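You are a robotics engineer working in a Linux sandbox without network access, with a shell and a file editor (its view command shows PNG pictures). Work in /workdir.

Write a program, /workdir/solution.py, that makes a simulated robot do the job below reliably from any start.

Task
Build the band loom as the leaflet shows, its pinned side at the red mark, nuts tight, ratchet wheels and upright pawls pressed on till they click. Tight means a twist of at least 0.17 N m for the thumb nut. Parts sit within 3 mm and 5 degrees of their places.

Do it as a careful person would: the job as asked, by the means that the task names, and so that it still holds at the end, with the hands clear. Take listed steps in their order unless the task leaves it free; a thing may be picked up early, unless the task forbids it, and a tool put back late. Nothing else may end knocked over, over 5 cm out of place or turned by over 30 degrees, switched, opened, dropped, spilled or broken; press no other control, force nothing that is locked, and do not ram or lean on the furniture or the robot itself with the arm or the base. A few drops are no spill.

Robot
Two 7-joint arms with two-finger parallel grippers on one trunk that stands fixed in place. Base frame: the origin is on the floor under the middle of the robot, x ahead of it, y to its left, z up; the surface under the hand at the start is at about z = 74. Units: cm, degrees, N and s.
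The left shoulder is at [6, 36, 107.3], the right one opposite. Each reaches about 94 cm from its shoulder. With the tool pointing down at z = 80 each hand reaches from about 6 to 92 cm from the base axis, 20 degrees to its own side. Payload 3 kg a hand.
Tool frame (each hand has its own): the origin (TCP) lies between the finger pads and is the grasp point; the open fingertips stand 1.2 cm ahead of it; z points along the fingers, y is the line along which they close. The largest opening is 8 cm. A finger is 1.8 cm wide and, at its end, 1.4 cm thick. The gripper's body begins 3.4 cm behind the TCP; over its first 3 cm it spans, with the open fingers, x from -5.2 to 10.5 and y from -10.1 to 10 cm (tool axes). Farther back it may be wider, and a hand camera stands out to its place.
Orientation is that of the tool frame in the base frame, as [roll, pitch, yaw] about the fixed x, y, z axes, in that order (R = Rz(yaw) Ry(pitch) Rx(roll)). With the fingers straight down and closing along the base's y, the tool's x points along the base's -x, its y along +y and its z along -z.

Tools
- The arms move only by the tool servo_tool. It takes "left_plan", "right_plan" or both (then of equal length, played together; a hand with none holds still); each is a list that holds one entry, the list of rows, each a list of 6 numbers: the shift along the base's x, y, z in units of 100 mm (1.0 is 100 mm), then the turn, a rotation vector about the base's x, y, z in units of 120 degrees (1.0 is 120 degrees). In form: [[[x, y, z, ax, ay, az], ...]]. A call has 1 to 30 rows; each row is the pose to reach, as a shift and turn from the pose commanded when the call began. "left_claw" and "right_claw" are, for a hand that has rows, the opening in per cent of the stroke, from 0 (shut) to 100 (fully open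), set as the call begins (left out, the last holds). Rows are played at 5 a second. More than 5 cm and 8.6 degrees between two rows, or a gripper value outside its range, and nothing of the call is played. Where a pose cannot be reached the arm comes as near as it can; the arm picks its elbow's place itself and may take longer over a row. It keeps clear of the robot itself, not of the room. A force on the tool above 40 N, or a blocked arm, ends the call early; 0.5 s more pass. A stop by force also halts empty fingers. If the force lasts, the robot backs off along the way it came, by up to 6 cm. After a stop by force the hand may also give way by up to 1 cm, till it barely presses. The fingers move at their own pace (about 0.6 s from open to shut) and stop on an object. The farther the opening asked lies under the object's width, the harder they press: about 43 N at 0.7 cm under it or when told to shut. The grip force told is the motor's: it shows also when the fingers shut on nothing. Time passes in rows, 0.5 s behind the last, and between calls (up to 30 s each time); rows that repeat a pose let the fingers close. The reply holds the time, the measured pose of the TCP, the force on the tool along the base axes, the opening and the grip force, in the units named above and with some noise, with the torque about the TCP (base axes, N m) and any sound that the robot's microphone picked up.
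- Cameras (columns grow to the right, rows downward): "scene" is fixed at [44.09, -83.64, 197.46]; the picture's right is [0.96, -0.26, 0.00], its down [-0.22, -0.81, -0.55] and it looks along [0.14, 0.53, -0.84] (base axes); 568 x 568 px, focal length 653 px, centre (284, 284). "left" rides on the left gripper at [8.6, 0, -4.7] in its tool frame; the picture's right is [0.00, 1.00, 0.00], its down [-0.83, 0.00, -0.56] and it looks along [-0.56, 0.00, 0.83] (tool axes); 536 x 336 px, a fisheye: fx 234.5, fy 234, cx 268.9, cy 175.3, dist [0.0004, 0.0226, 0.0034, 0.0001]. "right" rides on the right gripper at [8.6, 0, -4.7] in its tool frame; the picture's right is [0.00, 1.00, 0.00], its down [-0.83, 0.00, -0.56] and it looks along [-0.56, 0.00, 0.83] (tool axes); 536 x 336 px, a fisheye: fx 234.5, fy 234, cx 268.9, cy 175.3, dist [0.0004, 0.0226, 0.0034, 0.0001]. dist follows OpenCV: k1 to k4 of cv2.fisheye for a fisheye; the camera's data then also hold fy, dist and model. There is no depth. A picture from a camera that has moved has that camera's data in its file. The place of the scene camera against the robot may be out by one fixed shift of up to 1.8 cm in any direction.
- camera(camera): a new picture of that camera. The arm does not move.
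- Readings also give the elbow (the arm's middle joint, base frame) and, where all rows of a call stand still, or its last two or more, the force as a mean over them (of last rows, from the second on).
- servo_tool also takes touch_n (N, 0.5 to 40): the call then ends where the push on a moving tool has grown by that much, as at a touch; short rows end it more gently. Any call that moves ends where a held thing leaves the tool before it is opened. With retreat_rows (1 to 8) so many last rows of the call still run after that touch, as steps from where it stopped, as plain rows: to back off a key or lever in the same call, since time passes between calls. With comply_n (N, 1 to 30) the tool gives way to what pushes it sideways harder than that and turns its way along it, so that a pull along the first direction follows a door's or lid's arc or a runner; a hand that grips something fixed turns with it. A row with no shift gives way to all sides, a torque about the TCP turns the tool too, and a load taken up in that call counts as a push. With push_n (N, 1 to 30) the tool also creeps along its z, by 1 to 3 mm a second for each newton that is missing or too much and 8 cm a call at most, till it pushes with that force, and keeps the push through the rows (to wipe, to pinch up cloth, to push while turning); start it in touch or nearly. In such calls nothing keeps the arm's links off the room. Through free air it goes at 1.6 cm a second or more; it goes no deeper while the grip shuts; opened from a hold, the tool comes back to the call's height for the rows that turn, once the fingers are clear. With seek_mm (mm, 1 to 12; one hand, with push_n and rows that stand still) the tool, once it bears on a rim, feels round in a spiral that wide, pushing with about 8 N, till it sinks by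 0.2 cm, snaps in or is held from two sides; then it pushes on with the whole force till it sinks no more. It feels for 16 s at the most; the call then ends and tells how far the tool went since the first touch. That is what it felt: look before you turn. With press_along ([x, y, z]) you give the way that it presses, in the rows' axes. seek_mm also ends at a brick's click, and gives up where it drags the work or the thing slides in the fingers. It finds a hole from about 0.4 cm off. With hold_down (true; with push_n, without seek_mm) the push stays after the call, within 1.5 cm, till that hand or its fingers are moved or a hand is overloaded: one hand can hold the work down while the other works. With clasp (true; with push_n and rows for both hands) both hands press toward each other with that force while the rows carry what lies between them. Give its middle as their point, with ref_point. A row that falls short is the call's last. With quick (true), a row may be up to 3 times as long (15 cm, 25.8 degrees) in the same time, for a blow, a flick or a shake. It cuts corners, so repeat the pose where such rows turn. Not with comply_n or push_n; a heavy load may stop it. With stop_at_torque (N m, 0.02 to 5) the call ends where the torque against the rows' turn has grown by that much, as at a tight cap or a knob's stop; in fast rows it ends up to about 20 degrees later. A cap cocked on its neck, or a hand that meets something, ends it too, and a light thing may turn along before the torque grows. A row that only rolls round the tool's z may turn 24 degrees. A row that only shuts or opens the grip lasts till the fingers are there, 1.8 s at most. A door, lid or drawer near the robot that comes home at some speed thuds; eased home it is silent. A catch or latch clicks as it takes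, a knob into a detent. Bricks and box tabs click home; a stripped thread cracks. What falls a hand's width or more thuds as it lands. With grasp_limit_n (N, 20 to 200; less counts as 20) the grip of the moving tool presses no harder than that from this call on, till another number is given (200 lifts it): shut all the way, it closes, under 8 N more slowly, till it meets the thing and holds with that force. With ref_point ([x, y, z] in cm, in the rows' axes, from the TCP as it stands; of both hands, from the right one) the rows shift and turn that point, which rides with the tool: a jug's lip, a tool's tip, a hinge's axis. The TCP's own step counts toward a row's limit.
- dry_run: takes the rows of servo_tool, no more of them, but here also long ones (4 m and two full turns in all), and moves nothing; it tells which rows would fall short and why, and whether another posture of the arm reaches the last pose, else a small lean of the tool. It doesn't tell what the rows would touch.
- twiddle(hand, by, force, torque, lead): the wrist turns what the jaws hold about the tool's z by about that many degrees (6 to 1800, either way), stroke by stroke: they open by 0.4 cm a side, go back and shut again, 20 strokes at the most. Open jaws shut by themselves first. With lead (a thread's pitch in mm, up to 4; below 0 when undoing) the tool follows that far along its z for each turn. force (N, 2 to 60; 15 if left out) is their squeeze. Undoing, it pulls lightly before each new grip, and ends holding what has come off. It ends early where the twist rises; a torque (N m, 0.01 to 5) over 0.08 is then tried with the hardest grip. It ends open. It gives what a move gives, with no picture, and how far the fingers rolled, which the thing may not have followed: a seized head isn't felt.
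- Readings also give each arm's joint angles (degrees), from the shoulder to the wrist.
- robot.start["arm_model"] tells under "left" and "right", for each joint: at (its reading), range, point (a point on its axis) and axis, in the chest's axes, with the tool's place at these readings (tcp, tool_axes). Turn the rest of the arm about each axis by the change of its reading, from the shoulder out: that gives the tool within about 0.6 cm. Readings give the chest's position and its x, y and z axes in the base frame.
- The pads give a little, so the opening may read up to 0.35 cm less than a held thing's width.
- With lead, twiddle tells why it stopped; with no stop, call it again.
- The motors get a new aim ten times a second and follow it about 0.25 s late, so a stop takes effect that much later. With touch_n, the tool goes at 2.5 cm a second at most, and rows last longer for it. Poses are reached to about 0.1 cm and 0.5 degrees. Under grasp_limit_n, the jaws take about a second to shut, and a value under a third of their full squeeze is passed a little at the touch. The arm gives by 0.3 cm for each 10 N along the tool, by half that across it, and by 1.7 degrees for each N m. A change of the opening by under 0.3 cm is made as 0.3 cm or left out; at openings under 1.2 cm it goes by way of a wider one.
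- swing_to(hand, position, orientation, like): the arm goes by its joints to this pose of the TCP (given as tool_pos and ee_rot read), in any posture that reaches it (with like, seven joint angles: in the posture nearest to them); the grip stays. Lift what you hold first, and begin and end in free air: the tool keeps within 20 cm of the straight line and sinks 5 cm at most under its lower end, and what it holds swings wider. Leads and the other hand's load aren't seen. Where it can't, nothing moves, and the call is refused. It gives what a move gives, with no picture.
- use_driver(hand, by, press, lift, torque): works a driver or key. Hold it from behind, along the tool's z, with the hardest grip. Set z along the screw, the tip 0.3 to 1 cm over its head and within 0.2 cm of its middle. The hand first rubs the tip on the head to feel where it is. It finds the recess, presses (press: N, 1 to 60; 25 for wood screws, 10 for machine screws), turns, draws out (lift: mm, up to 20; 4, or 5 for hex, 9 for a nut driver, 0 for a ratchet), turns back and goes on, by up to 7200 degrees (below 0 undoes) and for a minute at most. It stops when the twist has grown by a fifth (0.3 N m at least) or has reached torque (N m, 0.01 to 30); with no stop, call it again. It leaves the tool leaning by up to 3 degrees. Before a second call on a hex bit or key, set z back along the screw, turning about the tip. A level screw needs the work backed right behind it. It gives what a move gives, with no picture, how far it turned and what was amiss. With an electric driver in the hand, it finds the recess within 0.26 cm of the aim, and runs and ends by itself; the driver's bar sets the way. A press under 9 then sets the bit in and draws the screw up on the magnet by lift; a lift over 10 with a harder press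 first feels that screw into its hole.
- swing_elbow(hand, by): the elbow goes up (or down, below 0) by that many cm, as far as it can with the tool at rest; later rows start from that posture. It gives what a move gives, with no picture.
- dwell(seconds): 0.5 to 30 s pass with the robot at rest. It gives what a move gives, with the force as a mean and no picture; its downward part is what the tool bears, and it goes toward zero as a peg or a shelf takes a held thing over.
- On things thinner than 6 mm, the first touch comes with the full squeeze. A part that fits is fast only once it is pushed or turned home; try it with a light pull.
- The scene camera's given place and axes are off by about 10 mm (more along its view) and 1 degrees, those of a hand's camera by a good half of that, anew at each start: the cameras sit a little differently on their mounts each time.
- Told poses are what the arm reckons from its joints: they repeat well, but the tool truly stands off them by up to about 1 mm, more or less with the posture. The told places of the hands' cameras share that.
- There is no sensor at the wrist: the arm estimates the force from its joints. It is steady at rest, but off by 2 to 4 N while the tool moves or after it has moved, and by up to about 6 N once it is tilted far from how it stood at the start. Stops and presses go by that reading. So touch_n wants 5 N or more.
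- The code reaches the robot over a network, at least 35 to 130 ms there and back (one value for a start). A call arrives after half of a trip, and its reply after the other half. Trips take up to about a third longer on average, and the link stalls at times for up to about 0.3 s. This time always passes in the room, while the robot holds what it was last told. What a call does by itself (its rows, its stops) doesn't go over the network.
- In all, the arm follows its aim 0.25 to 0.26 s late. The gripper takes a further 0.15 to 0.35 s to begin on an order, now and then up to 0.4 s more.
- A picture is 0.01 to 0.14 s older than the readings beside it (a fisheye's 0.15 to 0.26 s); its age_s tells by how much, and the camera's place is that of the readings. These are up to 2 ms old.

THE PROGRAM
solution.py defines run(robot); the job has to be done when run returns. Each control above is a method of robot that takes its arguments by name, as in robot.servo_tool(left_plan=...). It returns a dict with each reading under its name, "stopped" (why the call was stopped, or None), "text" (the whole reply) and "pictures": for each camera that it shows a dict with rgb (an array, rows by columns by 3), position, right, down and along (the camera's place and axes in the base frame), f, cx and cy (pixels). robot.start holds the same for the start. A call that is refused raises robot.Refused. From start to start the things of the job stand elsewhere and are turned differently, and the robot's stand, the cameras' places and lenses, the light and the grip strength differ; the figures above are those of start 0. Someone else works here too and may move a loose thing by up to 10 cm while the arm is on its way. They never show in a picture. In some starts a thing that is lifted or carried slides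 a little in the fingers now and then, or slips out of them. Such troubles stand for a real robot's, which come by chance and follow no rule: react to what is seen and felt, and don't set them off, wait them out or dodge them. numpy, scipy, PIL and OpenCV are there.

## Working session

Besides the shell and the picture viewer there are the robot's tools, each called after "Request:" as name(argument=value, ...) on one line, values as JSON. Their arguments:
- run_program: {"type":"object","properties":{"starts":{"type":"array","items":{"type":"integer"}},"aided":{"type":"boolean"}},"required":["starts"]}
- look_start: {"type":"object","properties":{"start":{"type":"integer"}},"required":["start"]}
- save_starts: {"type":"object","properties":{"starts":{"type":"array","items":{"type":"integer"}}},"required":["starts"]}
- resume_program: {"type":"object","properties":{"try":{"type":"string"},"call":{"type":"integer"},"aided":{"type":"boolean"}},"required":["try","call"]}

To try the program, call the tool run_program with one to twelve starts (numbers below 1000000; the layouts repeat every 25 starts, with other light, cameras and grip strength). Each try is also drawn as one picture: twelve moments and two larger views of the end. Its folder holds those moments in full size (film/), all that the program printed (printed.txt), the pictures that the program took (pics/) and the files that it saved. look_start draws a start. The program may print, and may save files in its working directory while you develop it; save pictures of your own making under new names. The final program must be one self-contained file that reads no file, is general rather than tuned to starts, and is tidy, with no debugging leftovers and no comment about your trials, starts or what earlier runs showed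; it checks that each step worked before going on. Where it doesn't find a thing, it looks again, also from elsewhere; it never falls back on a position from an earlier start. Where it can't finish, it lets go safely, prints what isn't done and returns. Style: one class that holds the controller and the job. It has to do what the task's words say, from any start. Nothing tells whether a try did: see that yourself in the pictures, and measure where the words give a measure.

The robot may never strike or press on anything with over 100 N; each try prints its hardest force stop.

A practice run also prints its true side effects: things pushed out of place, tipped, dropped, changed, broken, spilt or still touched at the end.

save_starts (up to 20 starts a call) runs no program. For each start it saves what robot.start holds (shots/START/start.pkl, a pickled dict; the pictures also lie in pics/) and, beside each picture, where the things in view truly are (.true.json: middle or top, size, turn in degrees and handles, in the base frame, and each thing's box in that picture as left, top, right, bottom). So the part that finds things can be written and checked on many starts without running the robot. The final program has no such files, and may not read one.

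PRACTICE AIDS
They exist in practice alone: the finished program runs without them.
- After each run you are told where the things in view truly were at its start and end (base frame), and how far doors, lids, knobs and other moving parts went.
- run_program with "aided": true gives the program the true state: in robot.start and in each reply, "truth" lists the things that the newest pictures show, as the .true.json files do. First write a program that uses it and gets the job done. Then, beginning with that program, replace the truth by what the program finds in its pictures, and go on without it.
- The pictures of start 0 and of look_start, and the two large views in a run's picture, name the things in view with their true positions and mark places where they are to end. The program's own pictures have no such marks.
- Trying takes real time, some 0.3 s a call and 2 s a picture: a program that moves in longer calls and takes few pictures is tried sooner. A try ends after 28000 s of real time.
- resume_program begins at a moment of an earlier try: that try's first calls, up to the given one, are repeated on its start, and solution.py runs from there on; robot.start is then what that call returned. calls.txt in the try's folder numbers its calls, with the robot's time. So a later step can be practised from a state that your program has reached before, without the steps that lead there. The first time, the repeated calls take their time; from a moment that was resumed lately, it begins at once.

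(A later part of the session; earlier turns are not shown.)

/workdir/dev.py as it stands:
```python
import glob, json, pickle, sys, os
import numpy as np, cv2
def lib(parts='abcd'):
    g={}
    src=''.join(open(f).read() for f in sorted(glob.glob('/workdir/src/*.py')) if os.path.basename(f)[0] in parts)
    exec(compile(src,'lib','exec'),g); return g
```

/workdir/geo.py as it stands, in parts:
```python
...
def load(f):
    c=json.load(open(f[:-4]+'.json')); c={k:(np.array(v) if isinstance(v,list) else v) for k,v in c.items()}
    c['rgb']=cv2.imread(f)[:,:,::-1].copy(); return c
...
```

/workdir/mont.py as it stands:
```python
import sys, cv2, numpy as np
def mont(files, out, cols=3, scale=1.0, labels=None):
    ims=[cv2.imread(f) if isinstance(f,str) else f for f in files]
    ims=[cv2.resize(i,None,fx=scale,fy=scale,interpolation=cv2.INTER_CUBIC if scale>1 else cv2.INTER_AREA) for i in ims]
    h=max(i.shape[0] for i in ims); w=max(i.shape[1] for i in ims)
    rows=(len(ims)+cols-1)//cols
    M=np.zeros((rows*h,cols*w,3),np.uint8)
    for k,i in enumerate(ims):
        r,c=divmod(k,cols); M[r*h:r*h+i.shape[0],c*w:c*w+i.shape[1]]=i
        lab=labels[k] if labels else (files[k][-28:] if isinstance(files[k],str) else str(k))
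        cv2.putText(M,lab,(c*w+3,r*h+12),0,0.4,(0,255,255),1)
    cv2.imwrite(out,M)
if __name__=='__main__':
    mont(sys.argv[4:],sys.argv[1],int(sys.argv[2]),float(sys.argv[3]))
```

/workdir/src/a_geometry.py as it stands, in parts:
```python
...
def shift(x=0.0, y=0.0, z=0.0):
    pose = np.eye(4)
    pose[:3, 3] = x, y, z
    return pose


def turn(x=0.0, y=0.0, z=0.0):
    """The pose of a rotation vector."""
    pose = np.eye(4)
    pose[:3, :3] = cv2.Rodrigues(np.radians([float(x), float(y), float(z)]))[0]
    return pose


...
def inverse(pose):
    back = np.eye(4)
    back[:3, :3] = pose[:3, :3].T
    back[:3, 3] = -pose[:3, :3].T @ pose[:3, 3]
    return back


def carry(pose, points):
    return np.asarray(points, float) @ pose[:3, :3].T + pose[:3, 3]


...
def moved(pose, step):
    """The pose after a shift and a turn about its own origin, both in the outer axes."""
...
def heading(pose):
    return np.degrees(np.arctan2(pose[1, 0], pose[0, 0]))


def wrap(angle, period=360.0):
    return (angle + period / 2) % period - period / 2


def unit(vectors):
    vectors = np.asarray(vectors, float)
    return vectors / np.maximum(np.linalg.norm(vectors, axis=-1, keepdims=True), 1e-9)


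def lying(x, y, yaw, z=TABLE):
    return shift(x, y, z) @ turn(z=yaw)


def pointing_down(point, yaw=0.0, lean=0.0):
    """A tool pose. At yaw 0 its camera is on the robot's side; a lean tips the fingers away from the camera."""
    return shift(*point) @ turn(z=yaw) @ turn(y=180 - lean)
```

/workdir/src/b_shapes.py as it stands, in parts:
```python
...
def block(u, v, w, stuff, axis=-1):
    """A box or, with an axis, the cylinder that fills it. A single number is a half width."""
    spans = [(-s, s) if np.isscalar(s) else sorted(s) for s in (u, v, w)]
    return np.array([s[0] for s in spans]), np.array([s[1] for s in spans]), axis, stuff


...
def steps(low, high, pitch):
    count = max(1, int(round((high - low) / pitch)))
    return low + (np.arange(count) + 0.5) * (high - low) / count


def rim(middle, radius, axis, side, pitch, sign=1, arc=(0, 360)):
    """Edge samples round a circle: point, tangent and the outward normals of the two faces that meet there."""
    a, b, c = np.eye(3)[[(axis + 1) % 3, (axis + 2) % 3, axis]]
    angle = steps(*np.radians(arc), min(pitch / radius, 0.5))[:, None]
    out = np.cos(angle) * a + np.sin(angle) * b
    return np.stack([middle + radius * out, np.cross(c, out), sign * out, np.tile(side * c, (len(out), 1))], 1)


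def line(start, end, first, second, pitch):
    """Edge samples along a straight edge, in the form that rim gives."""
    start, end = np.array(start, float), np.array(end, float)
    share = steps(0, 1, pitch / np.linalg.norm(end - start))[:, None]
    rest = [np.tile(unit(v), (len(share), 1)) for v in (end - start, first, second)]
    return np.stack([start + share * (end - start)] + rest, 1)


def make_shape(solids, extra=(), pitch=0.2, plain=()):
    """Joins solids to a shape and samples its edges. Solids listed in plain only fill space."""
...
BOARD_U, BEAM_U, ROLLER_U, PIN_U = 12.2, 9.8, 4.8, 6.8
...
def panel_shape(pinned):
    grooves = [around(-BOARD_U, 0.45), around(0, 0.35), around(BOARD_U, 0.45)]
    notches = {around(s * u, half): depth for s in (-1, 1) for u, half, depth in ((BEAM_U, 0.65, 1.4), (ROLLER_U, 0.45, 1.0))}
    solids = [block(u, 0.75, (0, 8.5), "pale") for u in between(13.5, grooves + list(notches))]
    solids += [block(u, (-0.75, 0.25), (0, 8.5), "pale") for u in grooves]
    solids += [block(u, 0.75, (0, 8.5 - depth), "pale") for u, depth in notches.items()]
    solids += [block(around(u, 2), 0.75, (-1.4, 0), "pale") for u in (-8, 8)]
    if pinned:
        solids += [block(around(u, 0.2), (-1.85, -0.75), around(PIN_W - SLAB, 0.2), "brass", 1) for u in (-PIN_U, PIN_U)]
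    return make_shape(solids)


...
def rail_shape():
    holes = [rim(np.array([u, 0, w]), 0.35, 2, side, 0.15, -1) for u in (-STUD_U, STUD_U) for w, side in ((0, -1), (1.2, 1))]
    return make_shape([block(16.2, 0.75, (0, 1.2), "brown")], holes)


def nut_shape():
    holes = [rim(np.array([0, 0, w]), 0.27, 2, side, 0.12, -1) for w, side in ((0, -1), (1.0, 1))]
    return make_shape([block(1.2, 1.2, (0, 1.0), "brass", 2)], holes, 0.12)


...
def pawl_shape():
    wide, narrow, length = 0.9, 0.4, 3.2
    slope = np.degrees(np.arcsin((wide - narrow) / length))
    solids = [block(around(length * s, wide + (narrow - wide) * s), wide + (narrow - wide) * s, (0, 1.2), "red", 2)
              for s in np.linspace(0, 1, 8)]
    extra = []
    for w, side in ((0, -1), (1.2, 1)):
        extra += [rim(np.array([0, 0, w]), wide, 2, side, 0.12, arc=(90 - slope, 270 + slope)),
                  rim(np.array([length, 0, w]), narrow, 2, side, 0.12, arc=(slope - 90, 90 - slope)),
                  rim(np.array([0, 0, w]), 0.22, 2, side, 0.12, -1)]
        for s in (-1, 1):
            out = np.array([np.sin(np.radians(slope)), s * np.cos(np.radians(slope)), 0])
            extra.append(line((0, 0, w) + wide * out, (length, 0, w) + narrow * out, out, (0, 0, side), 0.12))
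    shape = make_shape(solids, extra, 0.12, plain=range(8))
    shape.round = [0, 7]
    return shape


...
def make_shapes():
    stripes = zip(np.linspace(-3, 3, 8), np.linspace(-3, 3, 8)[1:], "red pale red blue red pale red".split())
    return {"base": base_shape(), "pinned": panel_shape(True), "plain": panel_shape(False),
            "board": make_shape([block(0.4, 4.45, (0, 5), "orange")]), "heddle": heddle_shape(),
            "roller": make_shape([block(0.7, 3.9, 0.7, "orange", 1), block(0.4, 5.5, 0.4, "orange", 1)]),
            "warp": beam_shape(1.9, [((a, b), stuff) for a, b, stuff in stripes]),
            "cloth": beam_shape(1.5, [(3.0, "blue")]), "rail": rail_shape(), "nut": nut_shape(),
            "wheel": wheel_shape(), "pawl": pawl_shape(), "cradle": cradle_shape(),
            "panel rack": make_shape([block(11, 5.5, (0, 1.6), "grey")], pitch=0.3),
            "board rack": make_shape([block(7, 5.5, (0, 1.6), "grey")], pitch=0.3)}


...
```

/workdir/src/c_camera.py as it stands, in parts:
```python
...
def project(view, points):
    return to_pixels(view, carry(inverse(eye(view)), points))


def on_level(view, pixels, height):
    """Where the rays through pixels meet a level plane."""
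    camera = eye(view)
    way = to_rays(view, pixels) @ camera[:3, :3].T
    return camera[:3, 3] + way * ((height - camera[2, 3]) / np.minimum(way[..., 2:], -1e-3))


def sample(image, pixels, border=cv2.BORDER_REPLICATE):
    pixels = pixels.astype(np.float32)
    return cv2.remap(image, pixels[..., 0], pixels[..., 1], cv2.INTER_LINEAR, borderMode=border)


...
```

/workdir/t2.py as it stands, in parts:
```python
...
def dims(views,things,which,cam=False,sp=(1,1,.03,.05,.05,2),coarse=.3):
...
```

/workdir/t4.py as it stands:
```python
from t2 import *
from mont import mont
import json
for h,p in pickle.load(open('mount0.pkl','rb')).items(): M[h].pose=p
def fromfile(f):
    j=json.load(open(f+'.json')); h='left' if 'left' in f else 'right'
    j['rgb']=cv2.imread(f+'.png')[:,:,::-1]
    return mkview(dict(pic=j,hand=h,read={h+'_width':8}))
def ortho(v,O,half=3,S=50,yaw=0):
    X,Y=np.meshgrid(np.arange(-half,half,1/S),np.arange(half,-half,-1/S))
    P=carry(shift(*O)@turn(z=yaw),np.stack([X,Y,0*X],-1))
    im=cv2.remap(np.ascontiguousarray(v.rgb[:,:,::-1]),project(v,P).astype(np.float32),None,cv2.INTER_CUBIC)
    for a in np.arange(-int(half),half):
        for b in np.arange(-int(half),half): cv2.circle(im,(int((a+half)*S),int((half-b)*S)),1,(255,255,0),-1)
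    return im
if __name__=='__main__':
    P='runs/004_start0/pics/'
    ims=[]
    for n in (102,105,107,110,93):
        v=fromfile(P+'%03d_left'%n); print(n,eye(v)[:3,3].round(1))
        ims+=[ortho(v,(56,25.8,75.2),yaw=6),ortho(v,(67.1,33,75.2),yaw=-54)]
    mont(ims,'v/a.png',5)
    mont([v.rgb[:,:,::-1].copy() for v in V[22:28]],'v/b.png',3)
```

View /workdir/v/a.png

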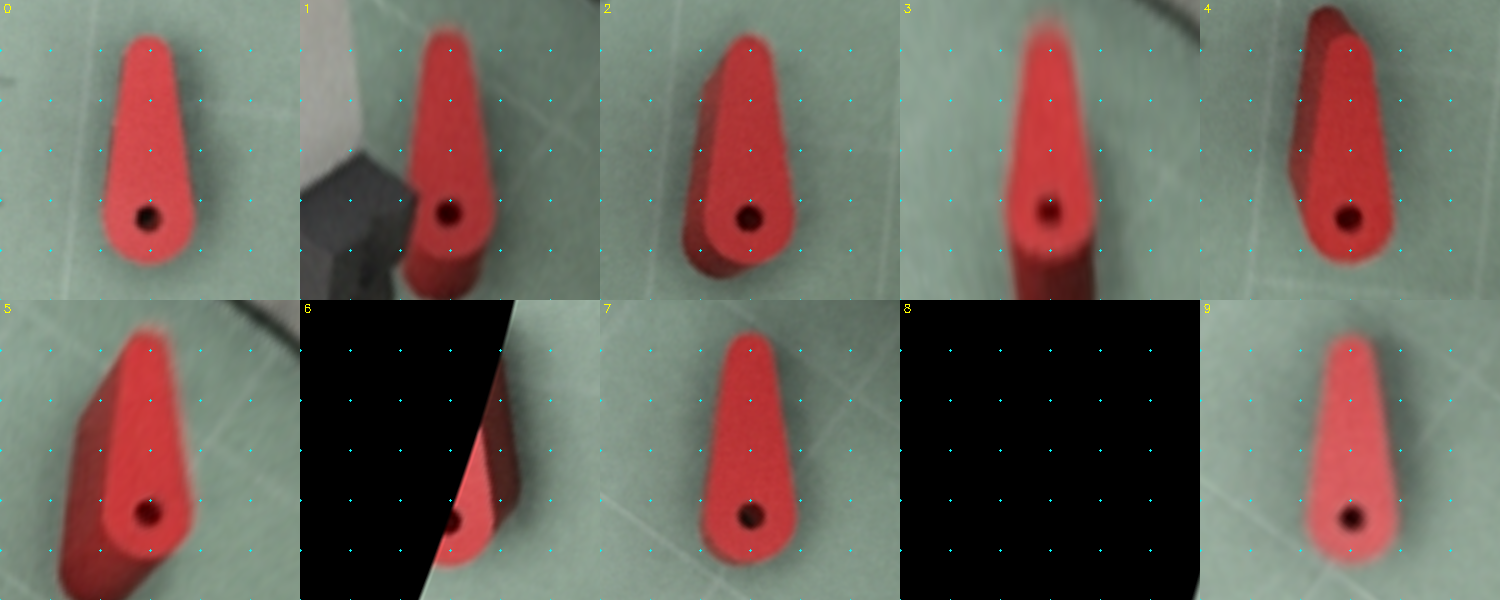

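View /workdir/v/b.png

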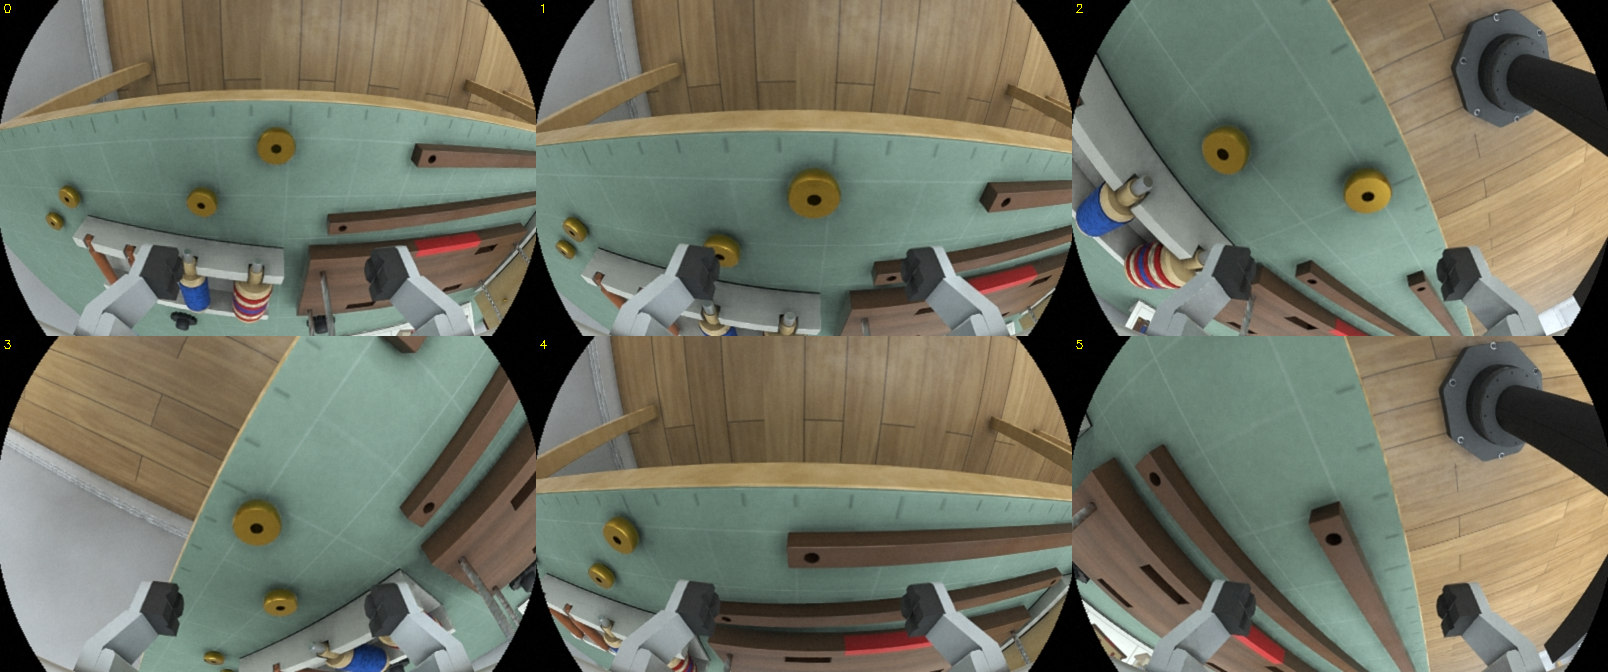

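```bash
cd /workdir; cat > t5.py <<'E'
from t4 import *
c=on_level(V[23],np.array([278.,196.]),75); print(c)
c2=on_level(V[24],np.array([152.,153.]),75); print(c2)
P='runs/004_start0/pics/'
import glob
NV=[fromfile(f[:-4]) for f in sorted(glob.glob(P+'*_right.png')) if 35<=int(f[-13:-10])<=45]
nut=make_shape([block(1.2, 1.2, (0, 1.0), "brass", 2)],pitch=.1)
ims=[]
for cc in (c,c2):
    p=dims(V[22:28]+NV,[(nut,lying(cc[0],cc[1],0))],0,sp=(1,1,.01,.01,.01,.01))
    ims+=[ortho(v,p[:3,3]+(0,0,1.0),2,60) for v in V[22:27]]
p=dims(V[22:28],[(make_shape([block(16.2, 0.75, (0, 1.2), "brown")]),lying(54.9,-3,-89))],0,sp=(1,1,.01,.01,.01,1))
ims+=[ortho(v,carry(p,(15,0,1.2)),2,60,heading(p)) for v in V[23:28]]
mont(ims,'v/a.png',5)
for v,px in ((V[22],[(60,118),(270,101),(480,108)]),(V[26],[(30,160),(270,148),(500,153)])): print(on_level(v,np.array(px,float),74).round(1))
E
python3 t5.py
cat > t6.py <<'E'
import dev,pickle
globals().update(dev.lib('abc'))
from mont import mont
ims=[]
for s in range(25):
    p=pickle.load(open(f'shots/{s}/start.pkl','rb'))['pictures']['scene']
    c=np.eye(4); c[:3,:3]=np.array([p['right'],p['down'],p['along']]).T; c[:3,3]=p['position']
    v=Record(rgb=p['rgb'],focus=np.array([p['f']]*2),centre=np.array([p['cx'],p['cy']]),dist=None,tool=c,mount=Record(pose=np.eye(4)))
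    Y,X=np.meshgrid(np.arange(105,-105,-.5),np.arange(130,40,-.5))
    im=sample(np.ascontiguousarray(v.rgb[:,:,::-1]),project(v,np.stack([X,Y,0*X+74],-1)),cv2.BORDER_CONSTANT)
    for x in (50,100): cv2.line(im,(0,int((130-x)*2)),(420,int((130-x)*2)),(0,0,255))
    for y in (-70,0,70): cv2.line(im,(int((105-y)*2),0),(int((105-y)*2),180),(0,0,255))
    ims.append(im)
mont(ims,'v/b.png',4)
E
python3 t6.py
```

```text
[ 54.91703754 -29.82059726  75.        ]
[ 59.91743577 -35.44032861  75.        ]
pose [ 54.924 -29.84   74.002] -0.0 share 0.70 rms 0.5 polarity 0.315 []
   endw0>-0.001(31) | endw1>1.154(16) | r1.2>1.192(5)
pose [ 59.84  -35.525  74.001] -0.0 share 0.75 rms 0.44 polarity 0.046 []
   endw0>-0.032(29) | endw1>1.153(20) | r1.2>1.211(7)
pose [54.97  -3.004 74.002] -88.61 share 0.98 rms 0.17 polarity 0.017 []
   v0.75>0.743(4) | w0>0.138(18) | w1.2>1.254(16)
[[ 52.2 -47.8  74. ]
 [ 52.2 -30.2  74. ]
 [ 51.1 -13.3  74. ]]
[[ 52.5 -35.   74. ]
 [ 52.  -18.3  74. ]
 [ 51.5  -3.8  74. ]]
```

View /workdir/v/a.png

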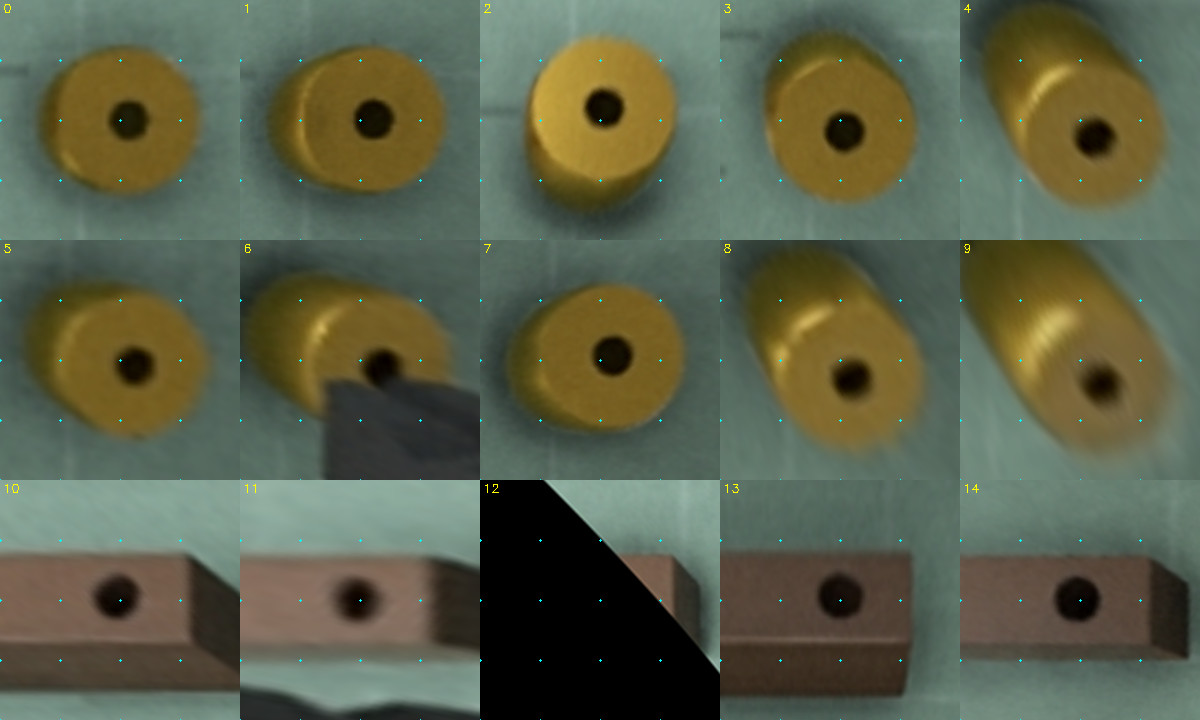

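View /workdir/v/b.png

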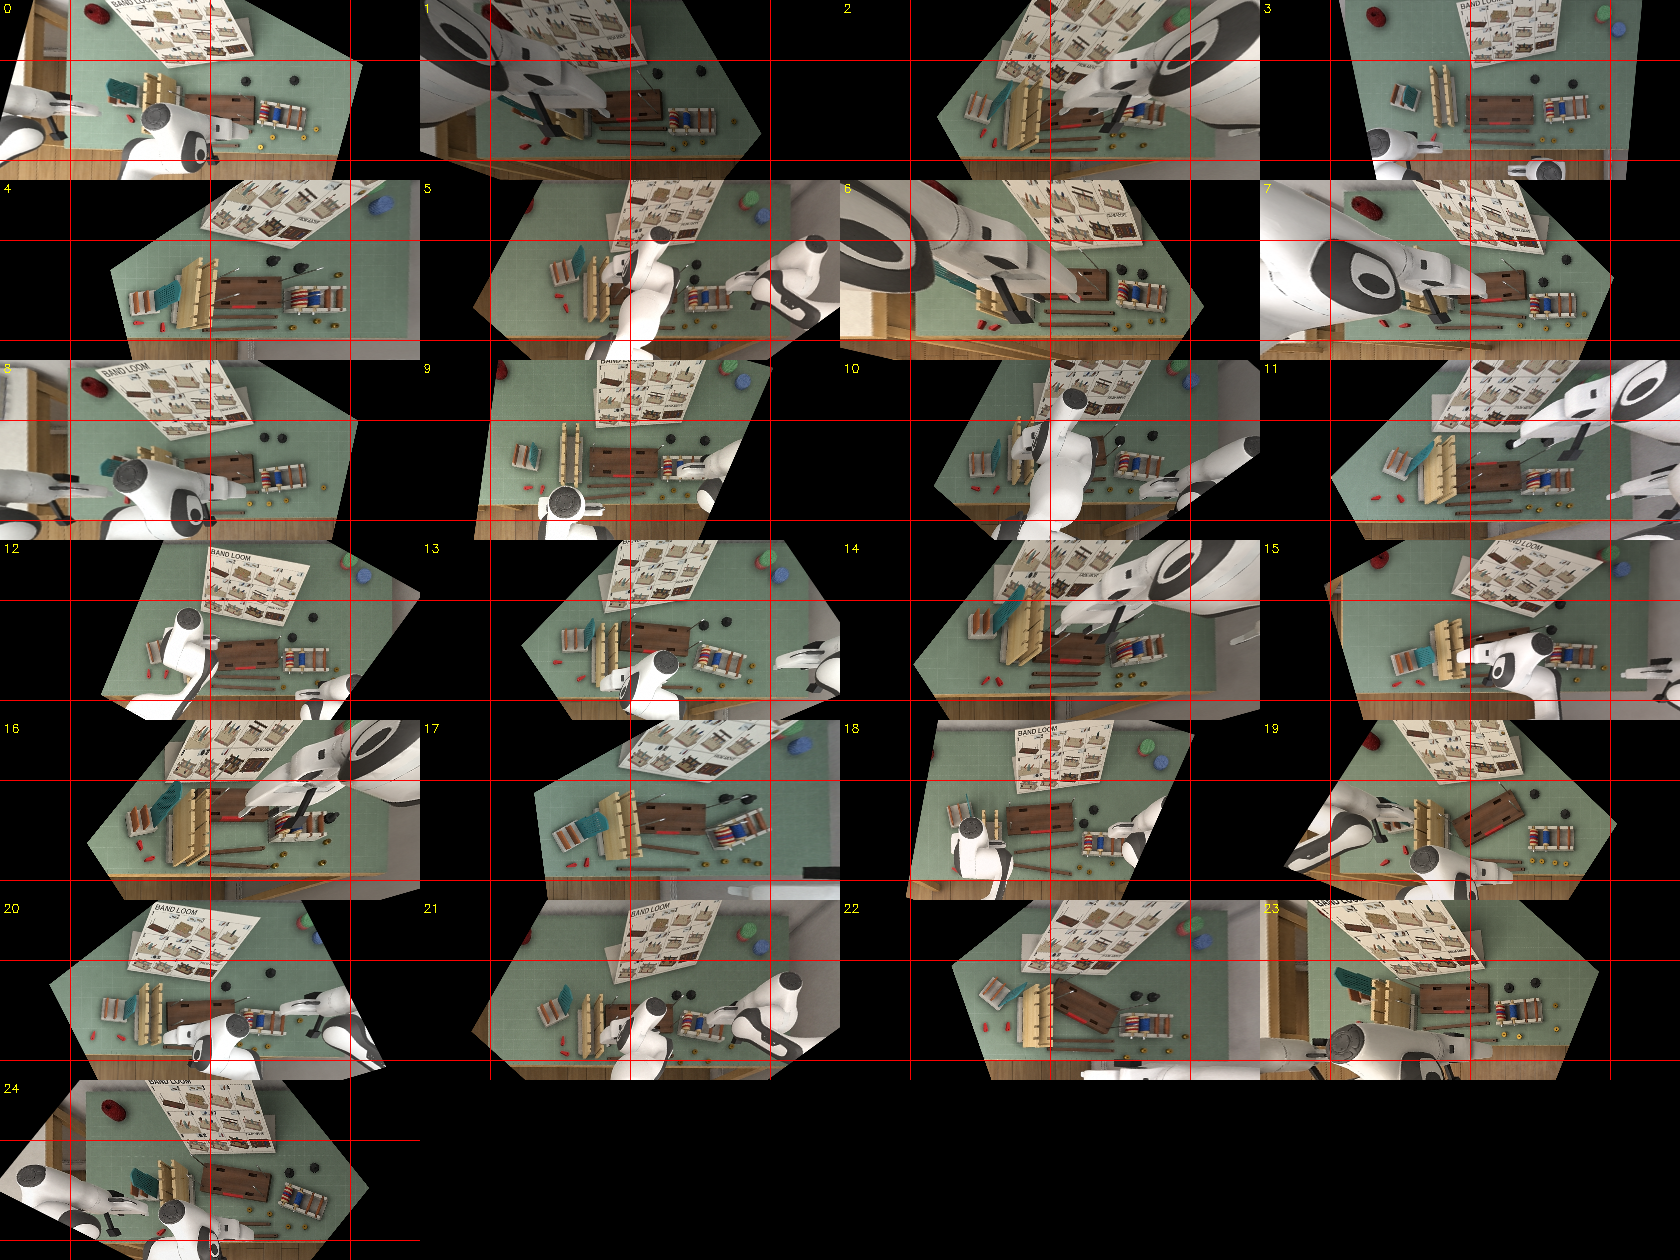

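```bash
cd /workdir; cat > ik.py <<'E'
import dev,pickle
globals().update(dev.lib('ab'))
from scipy.optimize import least_squares
st=pickle.load(open('shots/0/start.pkl','rb')); AM=st['arm_model']
def fk(h,q,pts=False):
    m=AM[h]; T=shift(0,0,107.3); P=[]; A=[]
    for a,p,d in zip(m['axis'],m['point'],np.array(q)-m['at']):
        a=unit(a); P.append(carry(T,p)); A.append(T[:3,:3]@a)
        T=T@shift(*p)@turn(*(a*d))@shift(*-np.array(p))
    t=np.eye(4); t[:3,:3]=Rotation.from_matrix(np.array(m['tool_axes']).T).as_matrix(); t[:3,3]=m['tcp']
    return (T@t,np.array(P),np.array(A)) if pts else T@t
def ik(h,T,q0,pull=True):
    lo,hi=np.array(AM[h]['range']).T; q=np.array(q0,float)
    for i in range(150):
        F,P,A=fk(h,q,True); e=gap(F,T); e[3:]*=.5
        J=np.vstack([np.radians(np.cross(A,F[:3,3]-P)).T,.5*A.T])
        Ji=J.T@np.linalg.inv(J@J.T+.002*np.eye(6))
        x=(q-(lo+hi)/2)/((hi-lo)/2); g=-x**5*8*(i<120)
        d=Ji@e+(np.eye(7)-Ji@J)@g; d*=min(1,10/abs(d).max()); q=np.clip(q+d,lo,hi)
    F,P,A=fk(h,q,True)
    return q,np.linalg.norm(gap(F,T)),np.minimum(q-lo,hi-q).min(),P
if __name__=='__main__':
    rng=np.random.default_rng(0)
    for h,ys,z in (('right',(-26,-5,16),83.7),('left',(-23,-5,13),80.7)):
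      for y in ys:
        for name,yaw,lean in (('up',180,-70),('up',180,-90),('down',0,50),('down',0,70)):
            T=pointing_down((54,y,z),yaw,lean); out=[]
            for k in range(8):
                q0=np.array(AM[h]['at'])+rng.normal(size=7)*(10,10,20,10,100,20,80)
                q,e,m,P=ik(h,T,q0)
                if e<.2 and not any(abs(q-o[1]).max()<30 for o in out): out.append((m,q,P))
            out.sort(key=lambda o:-o[0])
            print(h,y,name,lean,' | '.join('m%.0f q%s elb%s wr%s'%(m,q.round().astype(int).tolist(),P[3].round().astype(int).tolist(),P[4].round().astype(int).tolist()) for m,q,P in out[:2]))
E
python3 ik.py
```

```text
right -26 up -70 m2 q[15, 17, 2, 151, -162, 59, -4] elb[23, -31, 135] wr[38, -27, 99]
right -26 up -90 m24 q[84, 49, -48, 150, -139, 71, 30] elb[15, -9, 124] wr[33, -22, 91] | m17 q[-74, 80, 53, 152, 147, 82, -64] elb[21, -65, 108] wr[33, -34, 88]
right -26 down 50 m11 q[-79, 73, 72, 151, -153, 61, 97] elb[20, -65, 114] wr[39, -35, 98] | m9 q[105, 71, -68, 144, 155, 32, -80] elb[5, -4, 115] wr[37, -17, 96]
right -26 down 70 m5 q[72, 28, -48, 150, -159, 52, -164] elb[18, -19, 133] wr[37, -24, 99]
right -5 up -70 m33 q[38, 26, 4, 134, -131, 57, -17] elb[23, -22, 132] wr[37, -8, 99]
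right -5 up -90 m38 q[66, 37, -18, 133, -126, 75, -3] elb[18, -14, 128] wr[33, -5, 92] | m5 q[-38, 94, 60, 138, 158, 104, -73] elb[35, -50, 101] wr[33, -13, 86]
right -5 down 50 m27 q[112, 72, -61, 122, 126, 8, -40] elb[1, -4, 113] wr[34, 1, 92] | m8 q[91, 49, -44, 138, 32, -25, 34] elb[11, -8, 124] wr[33, -10, 91]
right -5 down 70 m2 q[107, 76, -53, 136, 39, -31, 54] elb[3, -4, 110] wr[33, -12, 86] | m0 q[-35, 75, 68, 140, -163, 93, 119] elb[36, -48, 113] wr[36, -13, 95]
right 16 up -70 m55 q[53, 44, 4, 102, -108, 57, -36] elb[22, -13, 125] wr[37, 11, 97]
right 16 up -90 m48 q[72, 51, -14, 100, -109, 69, -23] elb[17, -8, 121] wr[33, 13, 92]
right 16 down 50 m28 q[-73, -71, 121, 107, 30, 9, 54] elb[4, -4, 113] wr[35, 9, 93] | m27 q[107, 72, -59, 107, 31, 9, 53] elb[4, -4, 113] wr[35, 9, 93]
right 16 down 70 m6 q[-64, -93, 111, 108, 24, 6, 78] elb[-1, -4, 103] wr[34, 7, 89] | m0 q[1, 78, 67, 108, -150, 95, 119] elb[37, -28, 111] wr[36, 8, 95]
left -23 up -70 m43 q[69, 56, -13, 85, -92, 49, -41] elb[19, 8, 118] wr[37, -17, 94]
left -23 up -90 m35 q[76, 64, -17, 82, -100, 66, -30] elb[16, 6, 114] wr[33, -19, 88]
left -23 down 50 m24 q[100, 75, -55, 91, 11, 16, 73] elb[7, 4, 111] wr[36, -15, 92]
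left -23 down 70 m5 q[110, 94, -70, 91, 7, 16, 93] elb[3, 4, 102] wr[35, -14, 88] | m0 q[16, 82, 63, 90, -148, 90, 119] elb[35, 20, 108] wr[36, -15, 92]
left -5 up -70 m46 q[56, 38, -6, 118, -118, 54, -21] elb[21, 15, 127] wr[37, -2, 96]
left -5 up -90 m48 q[72, 48, -17, 116, -116, 71, -9] elb[17, 9, 123] wr[33, -4, 89]
left -5 down 50 m24 q[101, 64, -48, 121, 46, -9, 34] elb[6, 5, 116] wr[33, 0, 88] | m13 q[88, 60, -33, 102, 106, -20, -36] elb[12, 5, 117] wr[34, -10, 89]
left -5 down 70 m11 q[105, 83, -48, 105, 97, -22, -2] elb[4, 3, 106] wr[32, -5, 80] | m0 q[-17, 82, 66, 125, -161, 97, 119] elb[39, 38, 109] wr[36, 3, 92]
left 13 up -70 m24 q[56, 29, -20, 139, -140, 54, -1] elb[21, 19, 131] wr[38, 13, 96]
left 13 up -90 m36 q[76, 44, -31, 138, -128, 72, 11] elb[17, 11, 125] wr[33, 11, 89] | m9 q[-49, 90, 53, 142, 152, 98, -67] elb[32, 56, 103] wr[33, 21, 84]
left 13 down 50 m19 q[112, 79, -62, 130, 145, 19, -55] elb[1, 4, 109] wr[35, 6, 90] | m10 q[-52, 75, 70, 143, -149, 74, 109] elb[31, 56, 113] wr[40, 21, 96]
left 13 down 70 m26 q[92, 47, -52, 135, -138, 37, -160] elb[11, 9, 125] wr[37, 10, 96]
```

```bash
cd /workdir; python3 - <<'E'
import re
s=open('src/b_shapes.py').read()
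s=s.replace("((BEAM_U, 0.65, 1.4), (ROLLER_U, 0.45, 1.0))","((BEAM_U, 0.65, 1.4), (ROLLER_U, 0.5, 1.05))")
s=s.replace("rim(np.array([u, 0, w]), 0.35, 2","rim(np.array([u, 0, w]), 0.38, 2")
s=s.replace("rim(np.array([0, 0, w]), 0.27, 2, side, 0.12, -1) for w, side in ((0, -1), (1.0, 1))","rim(np.array([0, 0, w]), 0.33, 2, side, 0.12, -1) for w, side in ((0, -1), (1.2, 1))")
s=s.replace('block(1.2, 1.2, (0, 1.0), "brass", 2)','block(1.2, 1.2, (0, 1.2), "brass", 2)')
s=s.replace("wide, narrow, length = 0.9, 0.4, 3.2","wide, narrow, length = 0.9, 0.45, 3.2")
s=s.replace("rim(np.array([0, 0, w]), 0.22, 2","rim(np.array([0, 0, w]), 0.25, 2")
s=s.replace('block(0.4, 5.5, 0.4, "orange", 1)','block(0.45, 5.5, 0.45, "orange", 1)')
open('src/b_shapes.py','w').write(s)
E
cat > src/f_arms.py <<'E'

# ---------------------------------------------------------------- arms

SHOULDER = {"left": np.array([6.0, 36.0, 107.3]), "right": np.array([6.0, -36.0, 107.3])}
SPIN_RANGE = {"left": (-209.0, 119.0), "right": (-119.0, 209.0)}
UPPER_ARM, FOREARM, STRETCH = 32.66, 39.27, 70.6


def wrist(hand, tool):
    """The middle of the wrist as seen from the shoulder, and the level way out to the tool."""
    along = tool[:3, 2]
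    flange = tool[:3, 3] - 20.7 * along - SHOULDER[hand]
    out = unit(flange - (flange @ along) * along)
    return flange - 8.8 * out, out


def spin(hand, tool):
    """How far the last joint is turned from where the camera faces the shoulder."""
    out = wrist(hand, tool)[1]
    middle = np.mean(SPIN_RANGE[hand])
    return middle + wrap(np.degrees(np.arctan2(-out @ tool[:3, 1], -out @ tool[:3, 0])) - middle)


def reaches(hand, tool, spare=0.0):
    low, high = SPIN_RANGE[hand]
    return np.linalg.norm(wrist(hand, tool)[0]) < STRETCH - spare and low + 12 < spin(hand, tool) < high - 12


def within_reach(hand, tool):
    """The pose drawn in toward the shoulder as far as the arm's length demands."""
    for _ in range(3):
        centre = wrist(hand, tool)[0]
        tool = moved(tool, -unit(centre * (1, 1, 0)) * max(0.0, np.linalg.norm(centre) - STRETCH - 0.3))
    return tool


def stretch_of(hand, start, end, pace=4.5, twist=7.5):
    """Poses from start to end in even steps. A long turn goes the way round that the last joint allows."""
    def bearing(tool):
        flat = tool[:2, 3] - SHOULDER[hand][:2]
        return np.degrees(np.arctan2(flat[1], flat[0])) + spin(hand, tool)

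    step = gap(start, end)
    yaw = bearing(end) - bearing(start) if max(start[2, 2], end[2, 2]) < -0.5 else 0.0
    yaw = yaw if abs(yaw) > 90 else 0.0
    step[3:] = gap(start, turn(z=-yaw) @ end)[3:]
    count = int(max(1, np.ceil(np.linalg.norm(step[:3]) / pace), np.ceil((np.linalg.norm(step[3:]) + abs(yaw)) / twist)))
    return [moved(moved(start, step * share), np.array([0, 0, 0, 0, 0, yaw * share])) for share in np.arange(1, count + 1) / count]
E
cat > src/x_survey.py <<'E'

class LoomBuilder:
    def __init__(self, robot):
        self.robot = robot
        self.readings = robot.start
        self.aim = {hand: self.tool(hand) for hand in HANDS}
        self.told = {hand: inverse(self.tool(hand)) @ self.camera_pose(robot.start["pictures"][hand]) for hand in HANDS}
        self.mount = {hand: Record(pose=self.told[hand]) for hand in HANDS}

    def tool(self, hand):
        pose = shift(*self.readings[hand + "_tool_pos"])
        pose[:3, :3] = Rotation.from_euler("xyz", self.readings[hand + "_ee_rot"], degrees=True).as_matrix()
        return pose

    @staticmethod
    def camera_pose(picture):
        pose = shift(*picture["position"])
        pose[:3, :3] = Rotation.from_matrix(np.array([picture[k] for k in ("right", "down", "along")]).T).as_matrix()
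        return pose

    def play(self, paths, rest=0, **options):
        count = max(map(len, paths.values())) + rest
        paths = {hand: path + path[-1:] * (count - len(path)) for hand, path in paths.items()}
        done = 0
        while done < count:
            rows = {hand: np.array([gap(self.aim[hand], pose) for pose in path[done:done + 30]]) for hand, path in paths.items()}
            wide = np.flatnonzero(np.max([np.linalg.norm(r[:, 3:], axis=1) for r in rows.values()], axis=0) > 165)
            size = wide[0] if len(wide) else min(30, count - done)
            plans = {hand + "_plan": [(r[:size] / (10, 10, 10, 120, 120, 120)).tolist()] for hand, r in rows.items()}
            self.readings = self.robot.servo_tool(**plans, **options)
            done += size
            for hand, path in paths.items():
                self.aim[hand] = self.tool(hand) if self.readings["stopped"] else path[done - 1]
            if self.readings["stopped"]:
                return False
        return True

    def look(self, hand):
        picture = self.robot.camera(camera=hand)["pictures"][hand]
        return Record(rgb=picture["rgb"], focus=np.array([picture["f"], picture["fy"]]),
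                      centre=np.array([picture["cx"], picture["cy"]]), dist=np.array(picture["dist"]), hand=hand,
                      tool=self.camera_pose(picture) @ inverse(self.told[hand]), mount=self.mount[hand],
                      width=self.readings[hand + "_width"])

def run(robot):
    import pickle
    b=LoomBuilder(robot)
    views=[]
    for spots in (((57, 50, 0, 0), (57, -22, 0, 0)), ((57, 14, 0, 0), (57, -60, 0, 0)),
                  ((72, 8, -180, -18), (74, -52, 180, -18)), ((74, 44, -180, -18), (72, -18, 180, -18))):
        goals={h:pointing_down((x,y,105),yaw,lean) for h,(x,y,yaw,lean) in zip(HANDS,spots)}
        ok=b.play({h:stretch_of(h,b.aim[h],goals[h]) for h in HANDS},rest=2)
        print(ok,[(gap(goals[h],b.tool(h)).round(2).tolist(),round(spin(h,goals[h])),b.readings[h+'_joint angles'][6]) for h in HANDS])
        views+=[b.look(h) for h in HANDS]
    pickle.dump(views,open('views.pkl','wb'))
E
cat src/a_*.py src/b_*.py src/c_*.py src/d_*.py src/f_*.py src/x_survey.py > solution.py; mv src/x_survey.py e5.py; python3 -c "import solution"
```

```text
(no output)
```

Request:
run_program(starts=[0,1,2])

```text
start 0: the program ran to its end; ended at 16 s after 13 calls; force stops 0; side effects: none; picture: runs/007_start0/film.png
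truly, at the start (base frame, cm): loom base middle [72.5, -10.0, 80.5], turned -90.0 degrees; pinned side panel middle [72.3, 11.2, 79.3], turned -1.0 degrees; plain side panel middle [72.4, 17.8, 79.3], turned 179.0 degrees; end board middle [77.9, 38.6, 76.9], turned -91.0 degrees; end board middle [77.8, 33.9, 76.9], turned -91.0 degrees; rigid heddle middle [77.7, 28.9, 82.2], turned -91.0 degrees; warp beam middle [70.6, -32.0, 76.9], turned -98.0 degrees; guide roller middle [69.6, -44.0, 76.9], turned -98.0 degrees; top rail middle [54.9, -3.0, 74.6], turned -89.0 degrees; cloth beam middle [69.8, -38.0, 76.9], turned -98.0 degrees; guide roller middle [68.9, -49.0, 76.9], turned -98.0 degrees; top rail middle [61.4, -9.1, 74.6], turned -86.0 degrees; ratchet wheel middle [86.9, -21.6, 75.1], turned -8.0 degrees; pawl middle [56.0, 25.8, 74.6], turned 6.0 degrees; ratchet wheel middle [88.0, -45.1, 75.1], turned -48.0 degrees; pawl middle [67.1, 33.0, 74.6], turned -54.0 degrees
truly, at the end (base frame, cm): loom base middle [72.5, -10.0, 80.5], turned -90.0 degrees; pinned side panel middle [72.3, 11.2, 79.3], turned -1.0 degrees; plain side panel middle [72.4, 17.8, 79.3], turned 179.0 degrees; end board middle [77.9, 38.6, 76.9], turned -91.0 degrees; end board middle [77.8, 33.9, 76.9], turned -91.0 degrees; rigid heddle middle [77.7, 28.9, 82.2], turned -91.0 degrees; warp beam middle [70.6, -32.0, 76.9], turned -98.0 degrees; guide roller middle [69.6, -44.0, 76.9], turned -98.0 degrees; top rail middle [54.9, -3.0, 74.6], turned -89.0 degrees; cloth beam middle [69.8, -38.0, 76.9], turned -98.0 degrees; guide roller middle [68.9, -49.0, 76.9], turned -98.0 degrees; top rail middle [61.4, -9.1, 74.6], turned -86.0 degrees; ratchet wheel middle [86.9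, -21.6, 75.1], turned -8.0 degrees; pawl middle [56.0, 25.8, 74.6], turned 6.0 degrees; ratchet wheel middle [88.0, -45.1, 75.1], turned -48.0 degrees; pawl middle [67.1, 33.0, 74.6], turned -54.0 degrees
True [([0.02, 0.02, 0.0, -0.1, 0.0, 0.0], -15, -15.1), ([-0.01, 0.04, 0.01, 0.0, -0.1, -0.0], -15, 15.0)]
True [([-0.02, 0.0, -0.01, 0.0, 0.0, 0.1], 23, 23.8), ([0.03, -0.02, 0.04, 0.0, -0.1, 0.1], 25, -25.9)]
True [([0.01, 0.0, -0.02, 0.1, 0.1, 0.03], -156, -141.2), ([0.01, 0.01, -0.03, -0.1, -0.0, -0.03], 194, -194.1)]
True [([-0.01, 0.02, 0.01, 0.0, 0.1, -0.0], -187, -182.3), ([-0.01, 0.0, -0.01, -0.0, -0.0, 0.0], 164, -153.9)]

start 1: the program ran to its end; ended at 16 s after 13 calls; force stops 0; side effects: none; picture: runs/007_start1/film.png
truly, at the start (base frame, cm): loom base middle [75.5, -0.5, 80.5], turned -88.0 degrees; pinned side panel middle [72.7, 20.2, 79.3], turned 0.0 degrees; plain side panel middle [72.8, 26.7, 79.3], turned 180.0 degrees; end board middle [74.5, 46.9, 76.9], turned -106.0 degrees; end board middle [73.2, 42.4, 76.9], turned -106.0 degrees; rigid heddle middle [71.8, 37.6, 82.2], turned -106.0 degrees; warp beam middle [66.6, -24.1, 76.9], turned -90.0 degrees; guide roller middle [67.2, -36.1, 76.9], turned -90.0 degrees; top rail middle [58.2, -1.5, 74.6], turned 87.0 degrees; cloth beam middle [66.6, -30.1, 76.9], turned -90.0 degrees; guide roller middle [67.1, -41.1, 76.9], turned -90.0 degrees; top rail middle [65.1, -2.9, 74.6], turned 89.0 degrees; ratchet wheel middle [91.9, -14.9, 75.1], turned -157.0 degrees; pawl middle [59.7, 40.0, 74.6], turned -131.0 degrees; ratchet wheel middle [93.0, -36.2, 75.1], turned 39.0 degrees; pawl middle [56.9, 49.9, 74.6], turned -157.0 degrees
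truly, at the end (base frame, cm): loom base middle [75.5, -0.5, 80.5], turned -88.0 degrees; pinned side panel middle [72.7, 20.2, 79.3], turned 0.0 degrees; plain side panel middle [72.8, 26.7, 79.3], turned 180.0 degrees; end board middle [74.5, 46.9, 76.9], turned -106.0 degrees; end board middle [73.2, 42.4, 76.9], turned -106.0 degrees; rigid heddle middle [71.8, 37.6, 82.2], turned -106.0 degrees; warp beam middle [66.6, -24.1, 76.9], turned -90.0 degrees; guide roller middle [67.2, -36.1, 76.9], turned -90.0 degrees; top rail middle [58.2, -1.5, 74.6], turned 87.0 degrees; cloth beam middle [66.6, -30.1, 76.9], turned -90.0 degrees; guide roller middle [67.1, -41.1, 76.9], turned -90.0 degrees; top rail middle [65.1, -2.9, 74.6], turned 89.0 degrees; ratchet wheel middle [91.9, -14.9, 75.1], turned -157.0 degrees; pawl middle [59.7, 40.0, 74.6], turned -131.0 degrees; ratchet wheel middle [93.0, -36.2, 75.1], turned 39.0 degrees; pawl middle [56.9, 49.9, 74.6], turned -157.0 degrees
True [([-0.04, 0.01, -0.03, 0.0, 0.0, 0.0], -15, -15.1), ([-0.01, 0.02, 0.03, -0.0, 0.0, -0.0], -15, 15.2)]
True [([0.02, -0.03, -0.02, 0.0, 0.0, 0.1], 23, 23.8), ([-0.01, -0.04, 0.03, -0.0, 0.0, -0.0], 25, -26.3)]
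True [([-0.03, 0.02, 0.03, -0.1, 0.1, 0.07], -156, -141.2), ([0.03, -0.06, 0.02, -0.1, 0.2, -0.03], 194, -195.7)]
True [([-0.01, 0.0, 0.05, -0.1, 0.1, 0.07], -187, -182.3), ([0.01, 0.0, 0.01, -0.1, 0.1, -0.03], 164, -156.2)]

start 2: the program ran to its end; ended at 16 s after 13 calls; force stops 0; side effects: none; picture: runs/007_start2/film.png
truly, at the start (base frame, cm): loom base middle [72.7, -9.1, 80.5], turned -84.0 degrees; pinned side panel middle [67.7, 12.7, 79.3], turned -4.0 degrees; plain side panel middle [68.2, 19.2, 79.3], turned 176.0 degrees; end board middle [75.7, 38.5, 76.9], turned -107.0 degrees; end board middle [74.3, 34.0, 76.9], turned -107.0 degrees; rigid heddle middle [72.9, 29.2, 82.2], turned -107.0 degrees; warp beam middle [73.0, -35.3, 76.9], turned -97.0 degrees; guide roller middle [72.1, -47.3, 76.9], turned -97.0 degrees; top rail middle [55.0, -7.9, 74.6], turned -88.0 degrees; cloth beam middle [72.2, -41.2, 76.9], turned -97.0 degrees; guide roller middle [71.5, -52.2, 76.9], turned -97.0 degrees; top rail middle [60.3, -9.5, 74.6], turned -87.0 degrees; ratchet wheel middle [88.0, -34.6, 75.1], turned 158.0 degrees; pawl middle [58.5, 26.3, 74.6], turned -98.0 degrees; ratchet wheel middle [88.8, -50.3, 75.1], turned -13.0 degrees; pawl middle [63.2, 32.1, 74.6], turned 61.0 degrees
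truly, at the end (base frame, cm): loom base middle [72.7, -9.1, 80.5], turned -84.0 degrees; pinned side panel middle [67.7, 12.7, 79.3], turned -4.0 degrees; plain side panel middle [68.2, 19.2, 79.3], turned 176.0 degrees; end board middle [75.7, 38.5, 76.9], turned -107.0 degrees; end board middle [74.3, 34.0, 76.9], turned -107.0 degrees; rigid heddle middle [72.9, 29.2, 82.2], turned -107.0 degrees; warp beam middle [73.0, -35.3, 76.9], turned -97.0 degrees; guide roller middle [72.1, -47.3, 76.9], turned -97.0 degrees; top rail middle [55.0, -7.9, 74.6], turned -88.0 degrees; cloth beam middle [72.2, -41.2, 76.9], turned -97.0 degrees; guide roller middle [71.5, -52.2, 76.9], turned -97.0 degrees; top rail middle [60.3, -9.5, 74.6], turned -87.0 degrees; ratchet wheel middle [88.0, -34.6, 75.1], turned 158.0 degrees; pawl middle [58.5, 26.3, 74.6], turned -98.0 degrees; ratchet wheel middle [88.8, -50.3, 75.1], turned -13.0 degrees; pawl middle [63.2, 32.1, 74.6], turned 61.0 degrees
True [([0.01, 0.02, -0.02, -0.1, -0.0, 0.1], -15, -14.9), ([0.02, 0.03, -0.02, 0.0, 0.0, -0.0], -15, 15.1)]
True [([-0.02, 0.02, 0.04, 0.0, 0.0, 0.1], 23, 23.6), ([-0.02, -0.04, 0.04, 0.0, 0.0, -0.0], 25, -25.9)]
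True [([0.01, 0.02, 0.0, -0.09, -0.2, 0.17], -156, -142.0), ([-0.03, 0.01, 0.01, -0.1, -0.0, 0.17], 194, -194.3)]
True [([0.01, 0.01, 0.02, -0.0, -0.0, -0.0], -187, -183.5), ([0.0, 0.04, 0.01, -0.1, -0.0, 0.07], 164, -154.0)]
```

```bash
cd /workdir; sed -i '/print(ok,/d' solution.py
```

```text
(no output)
```

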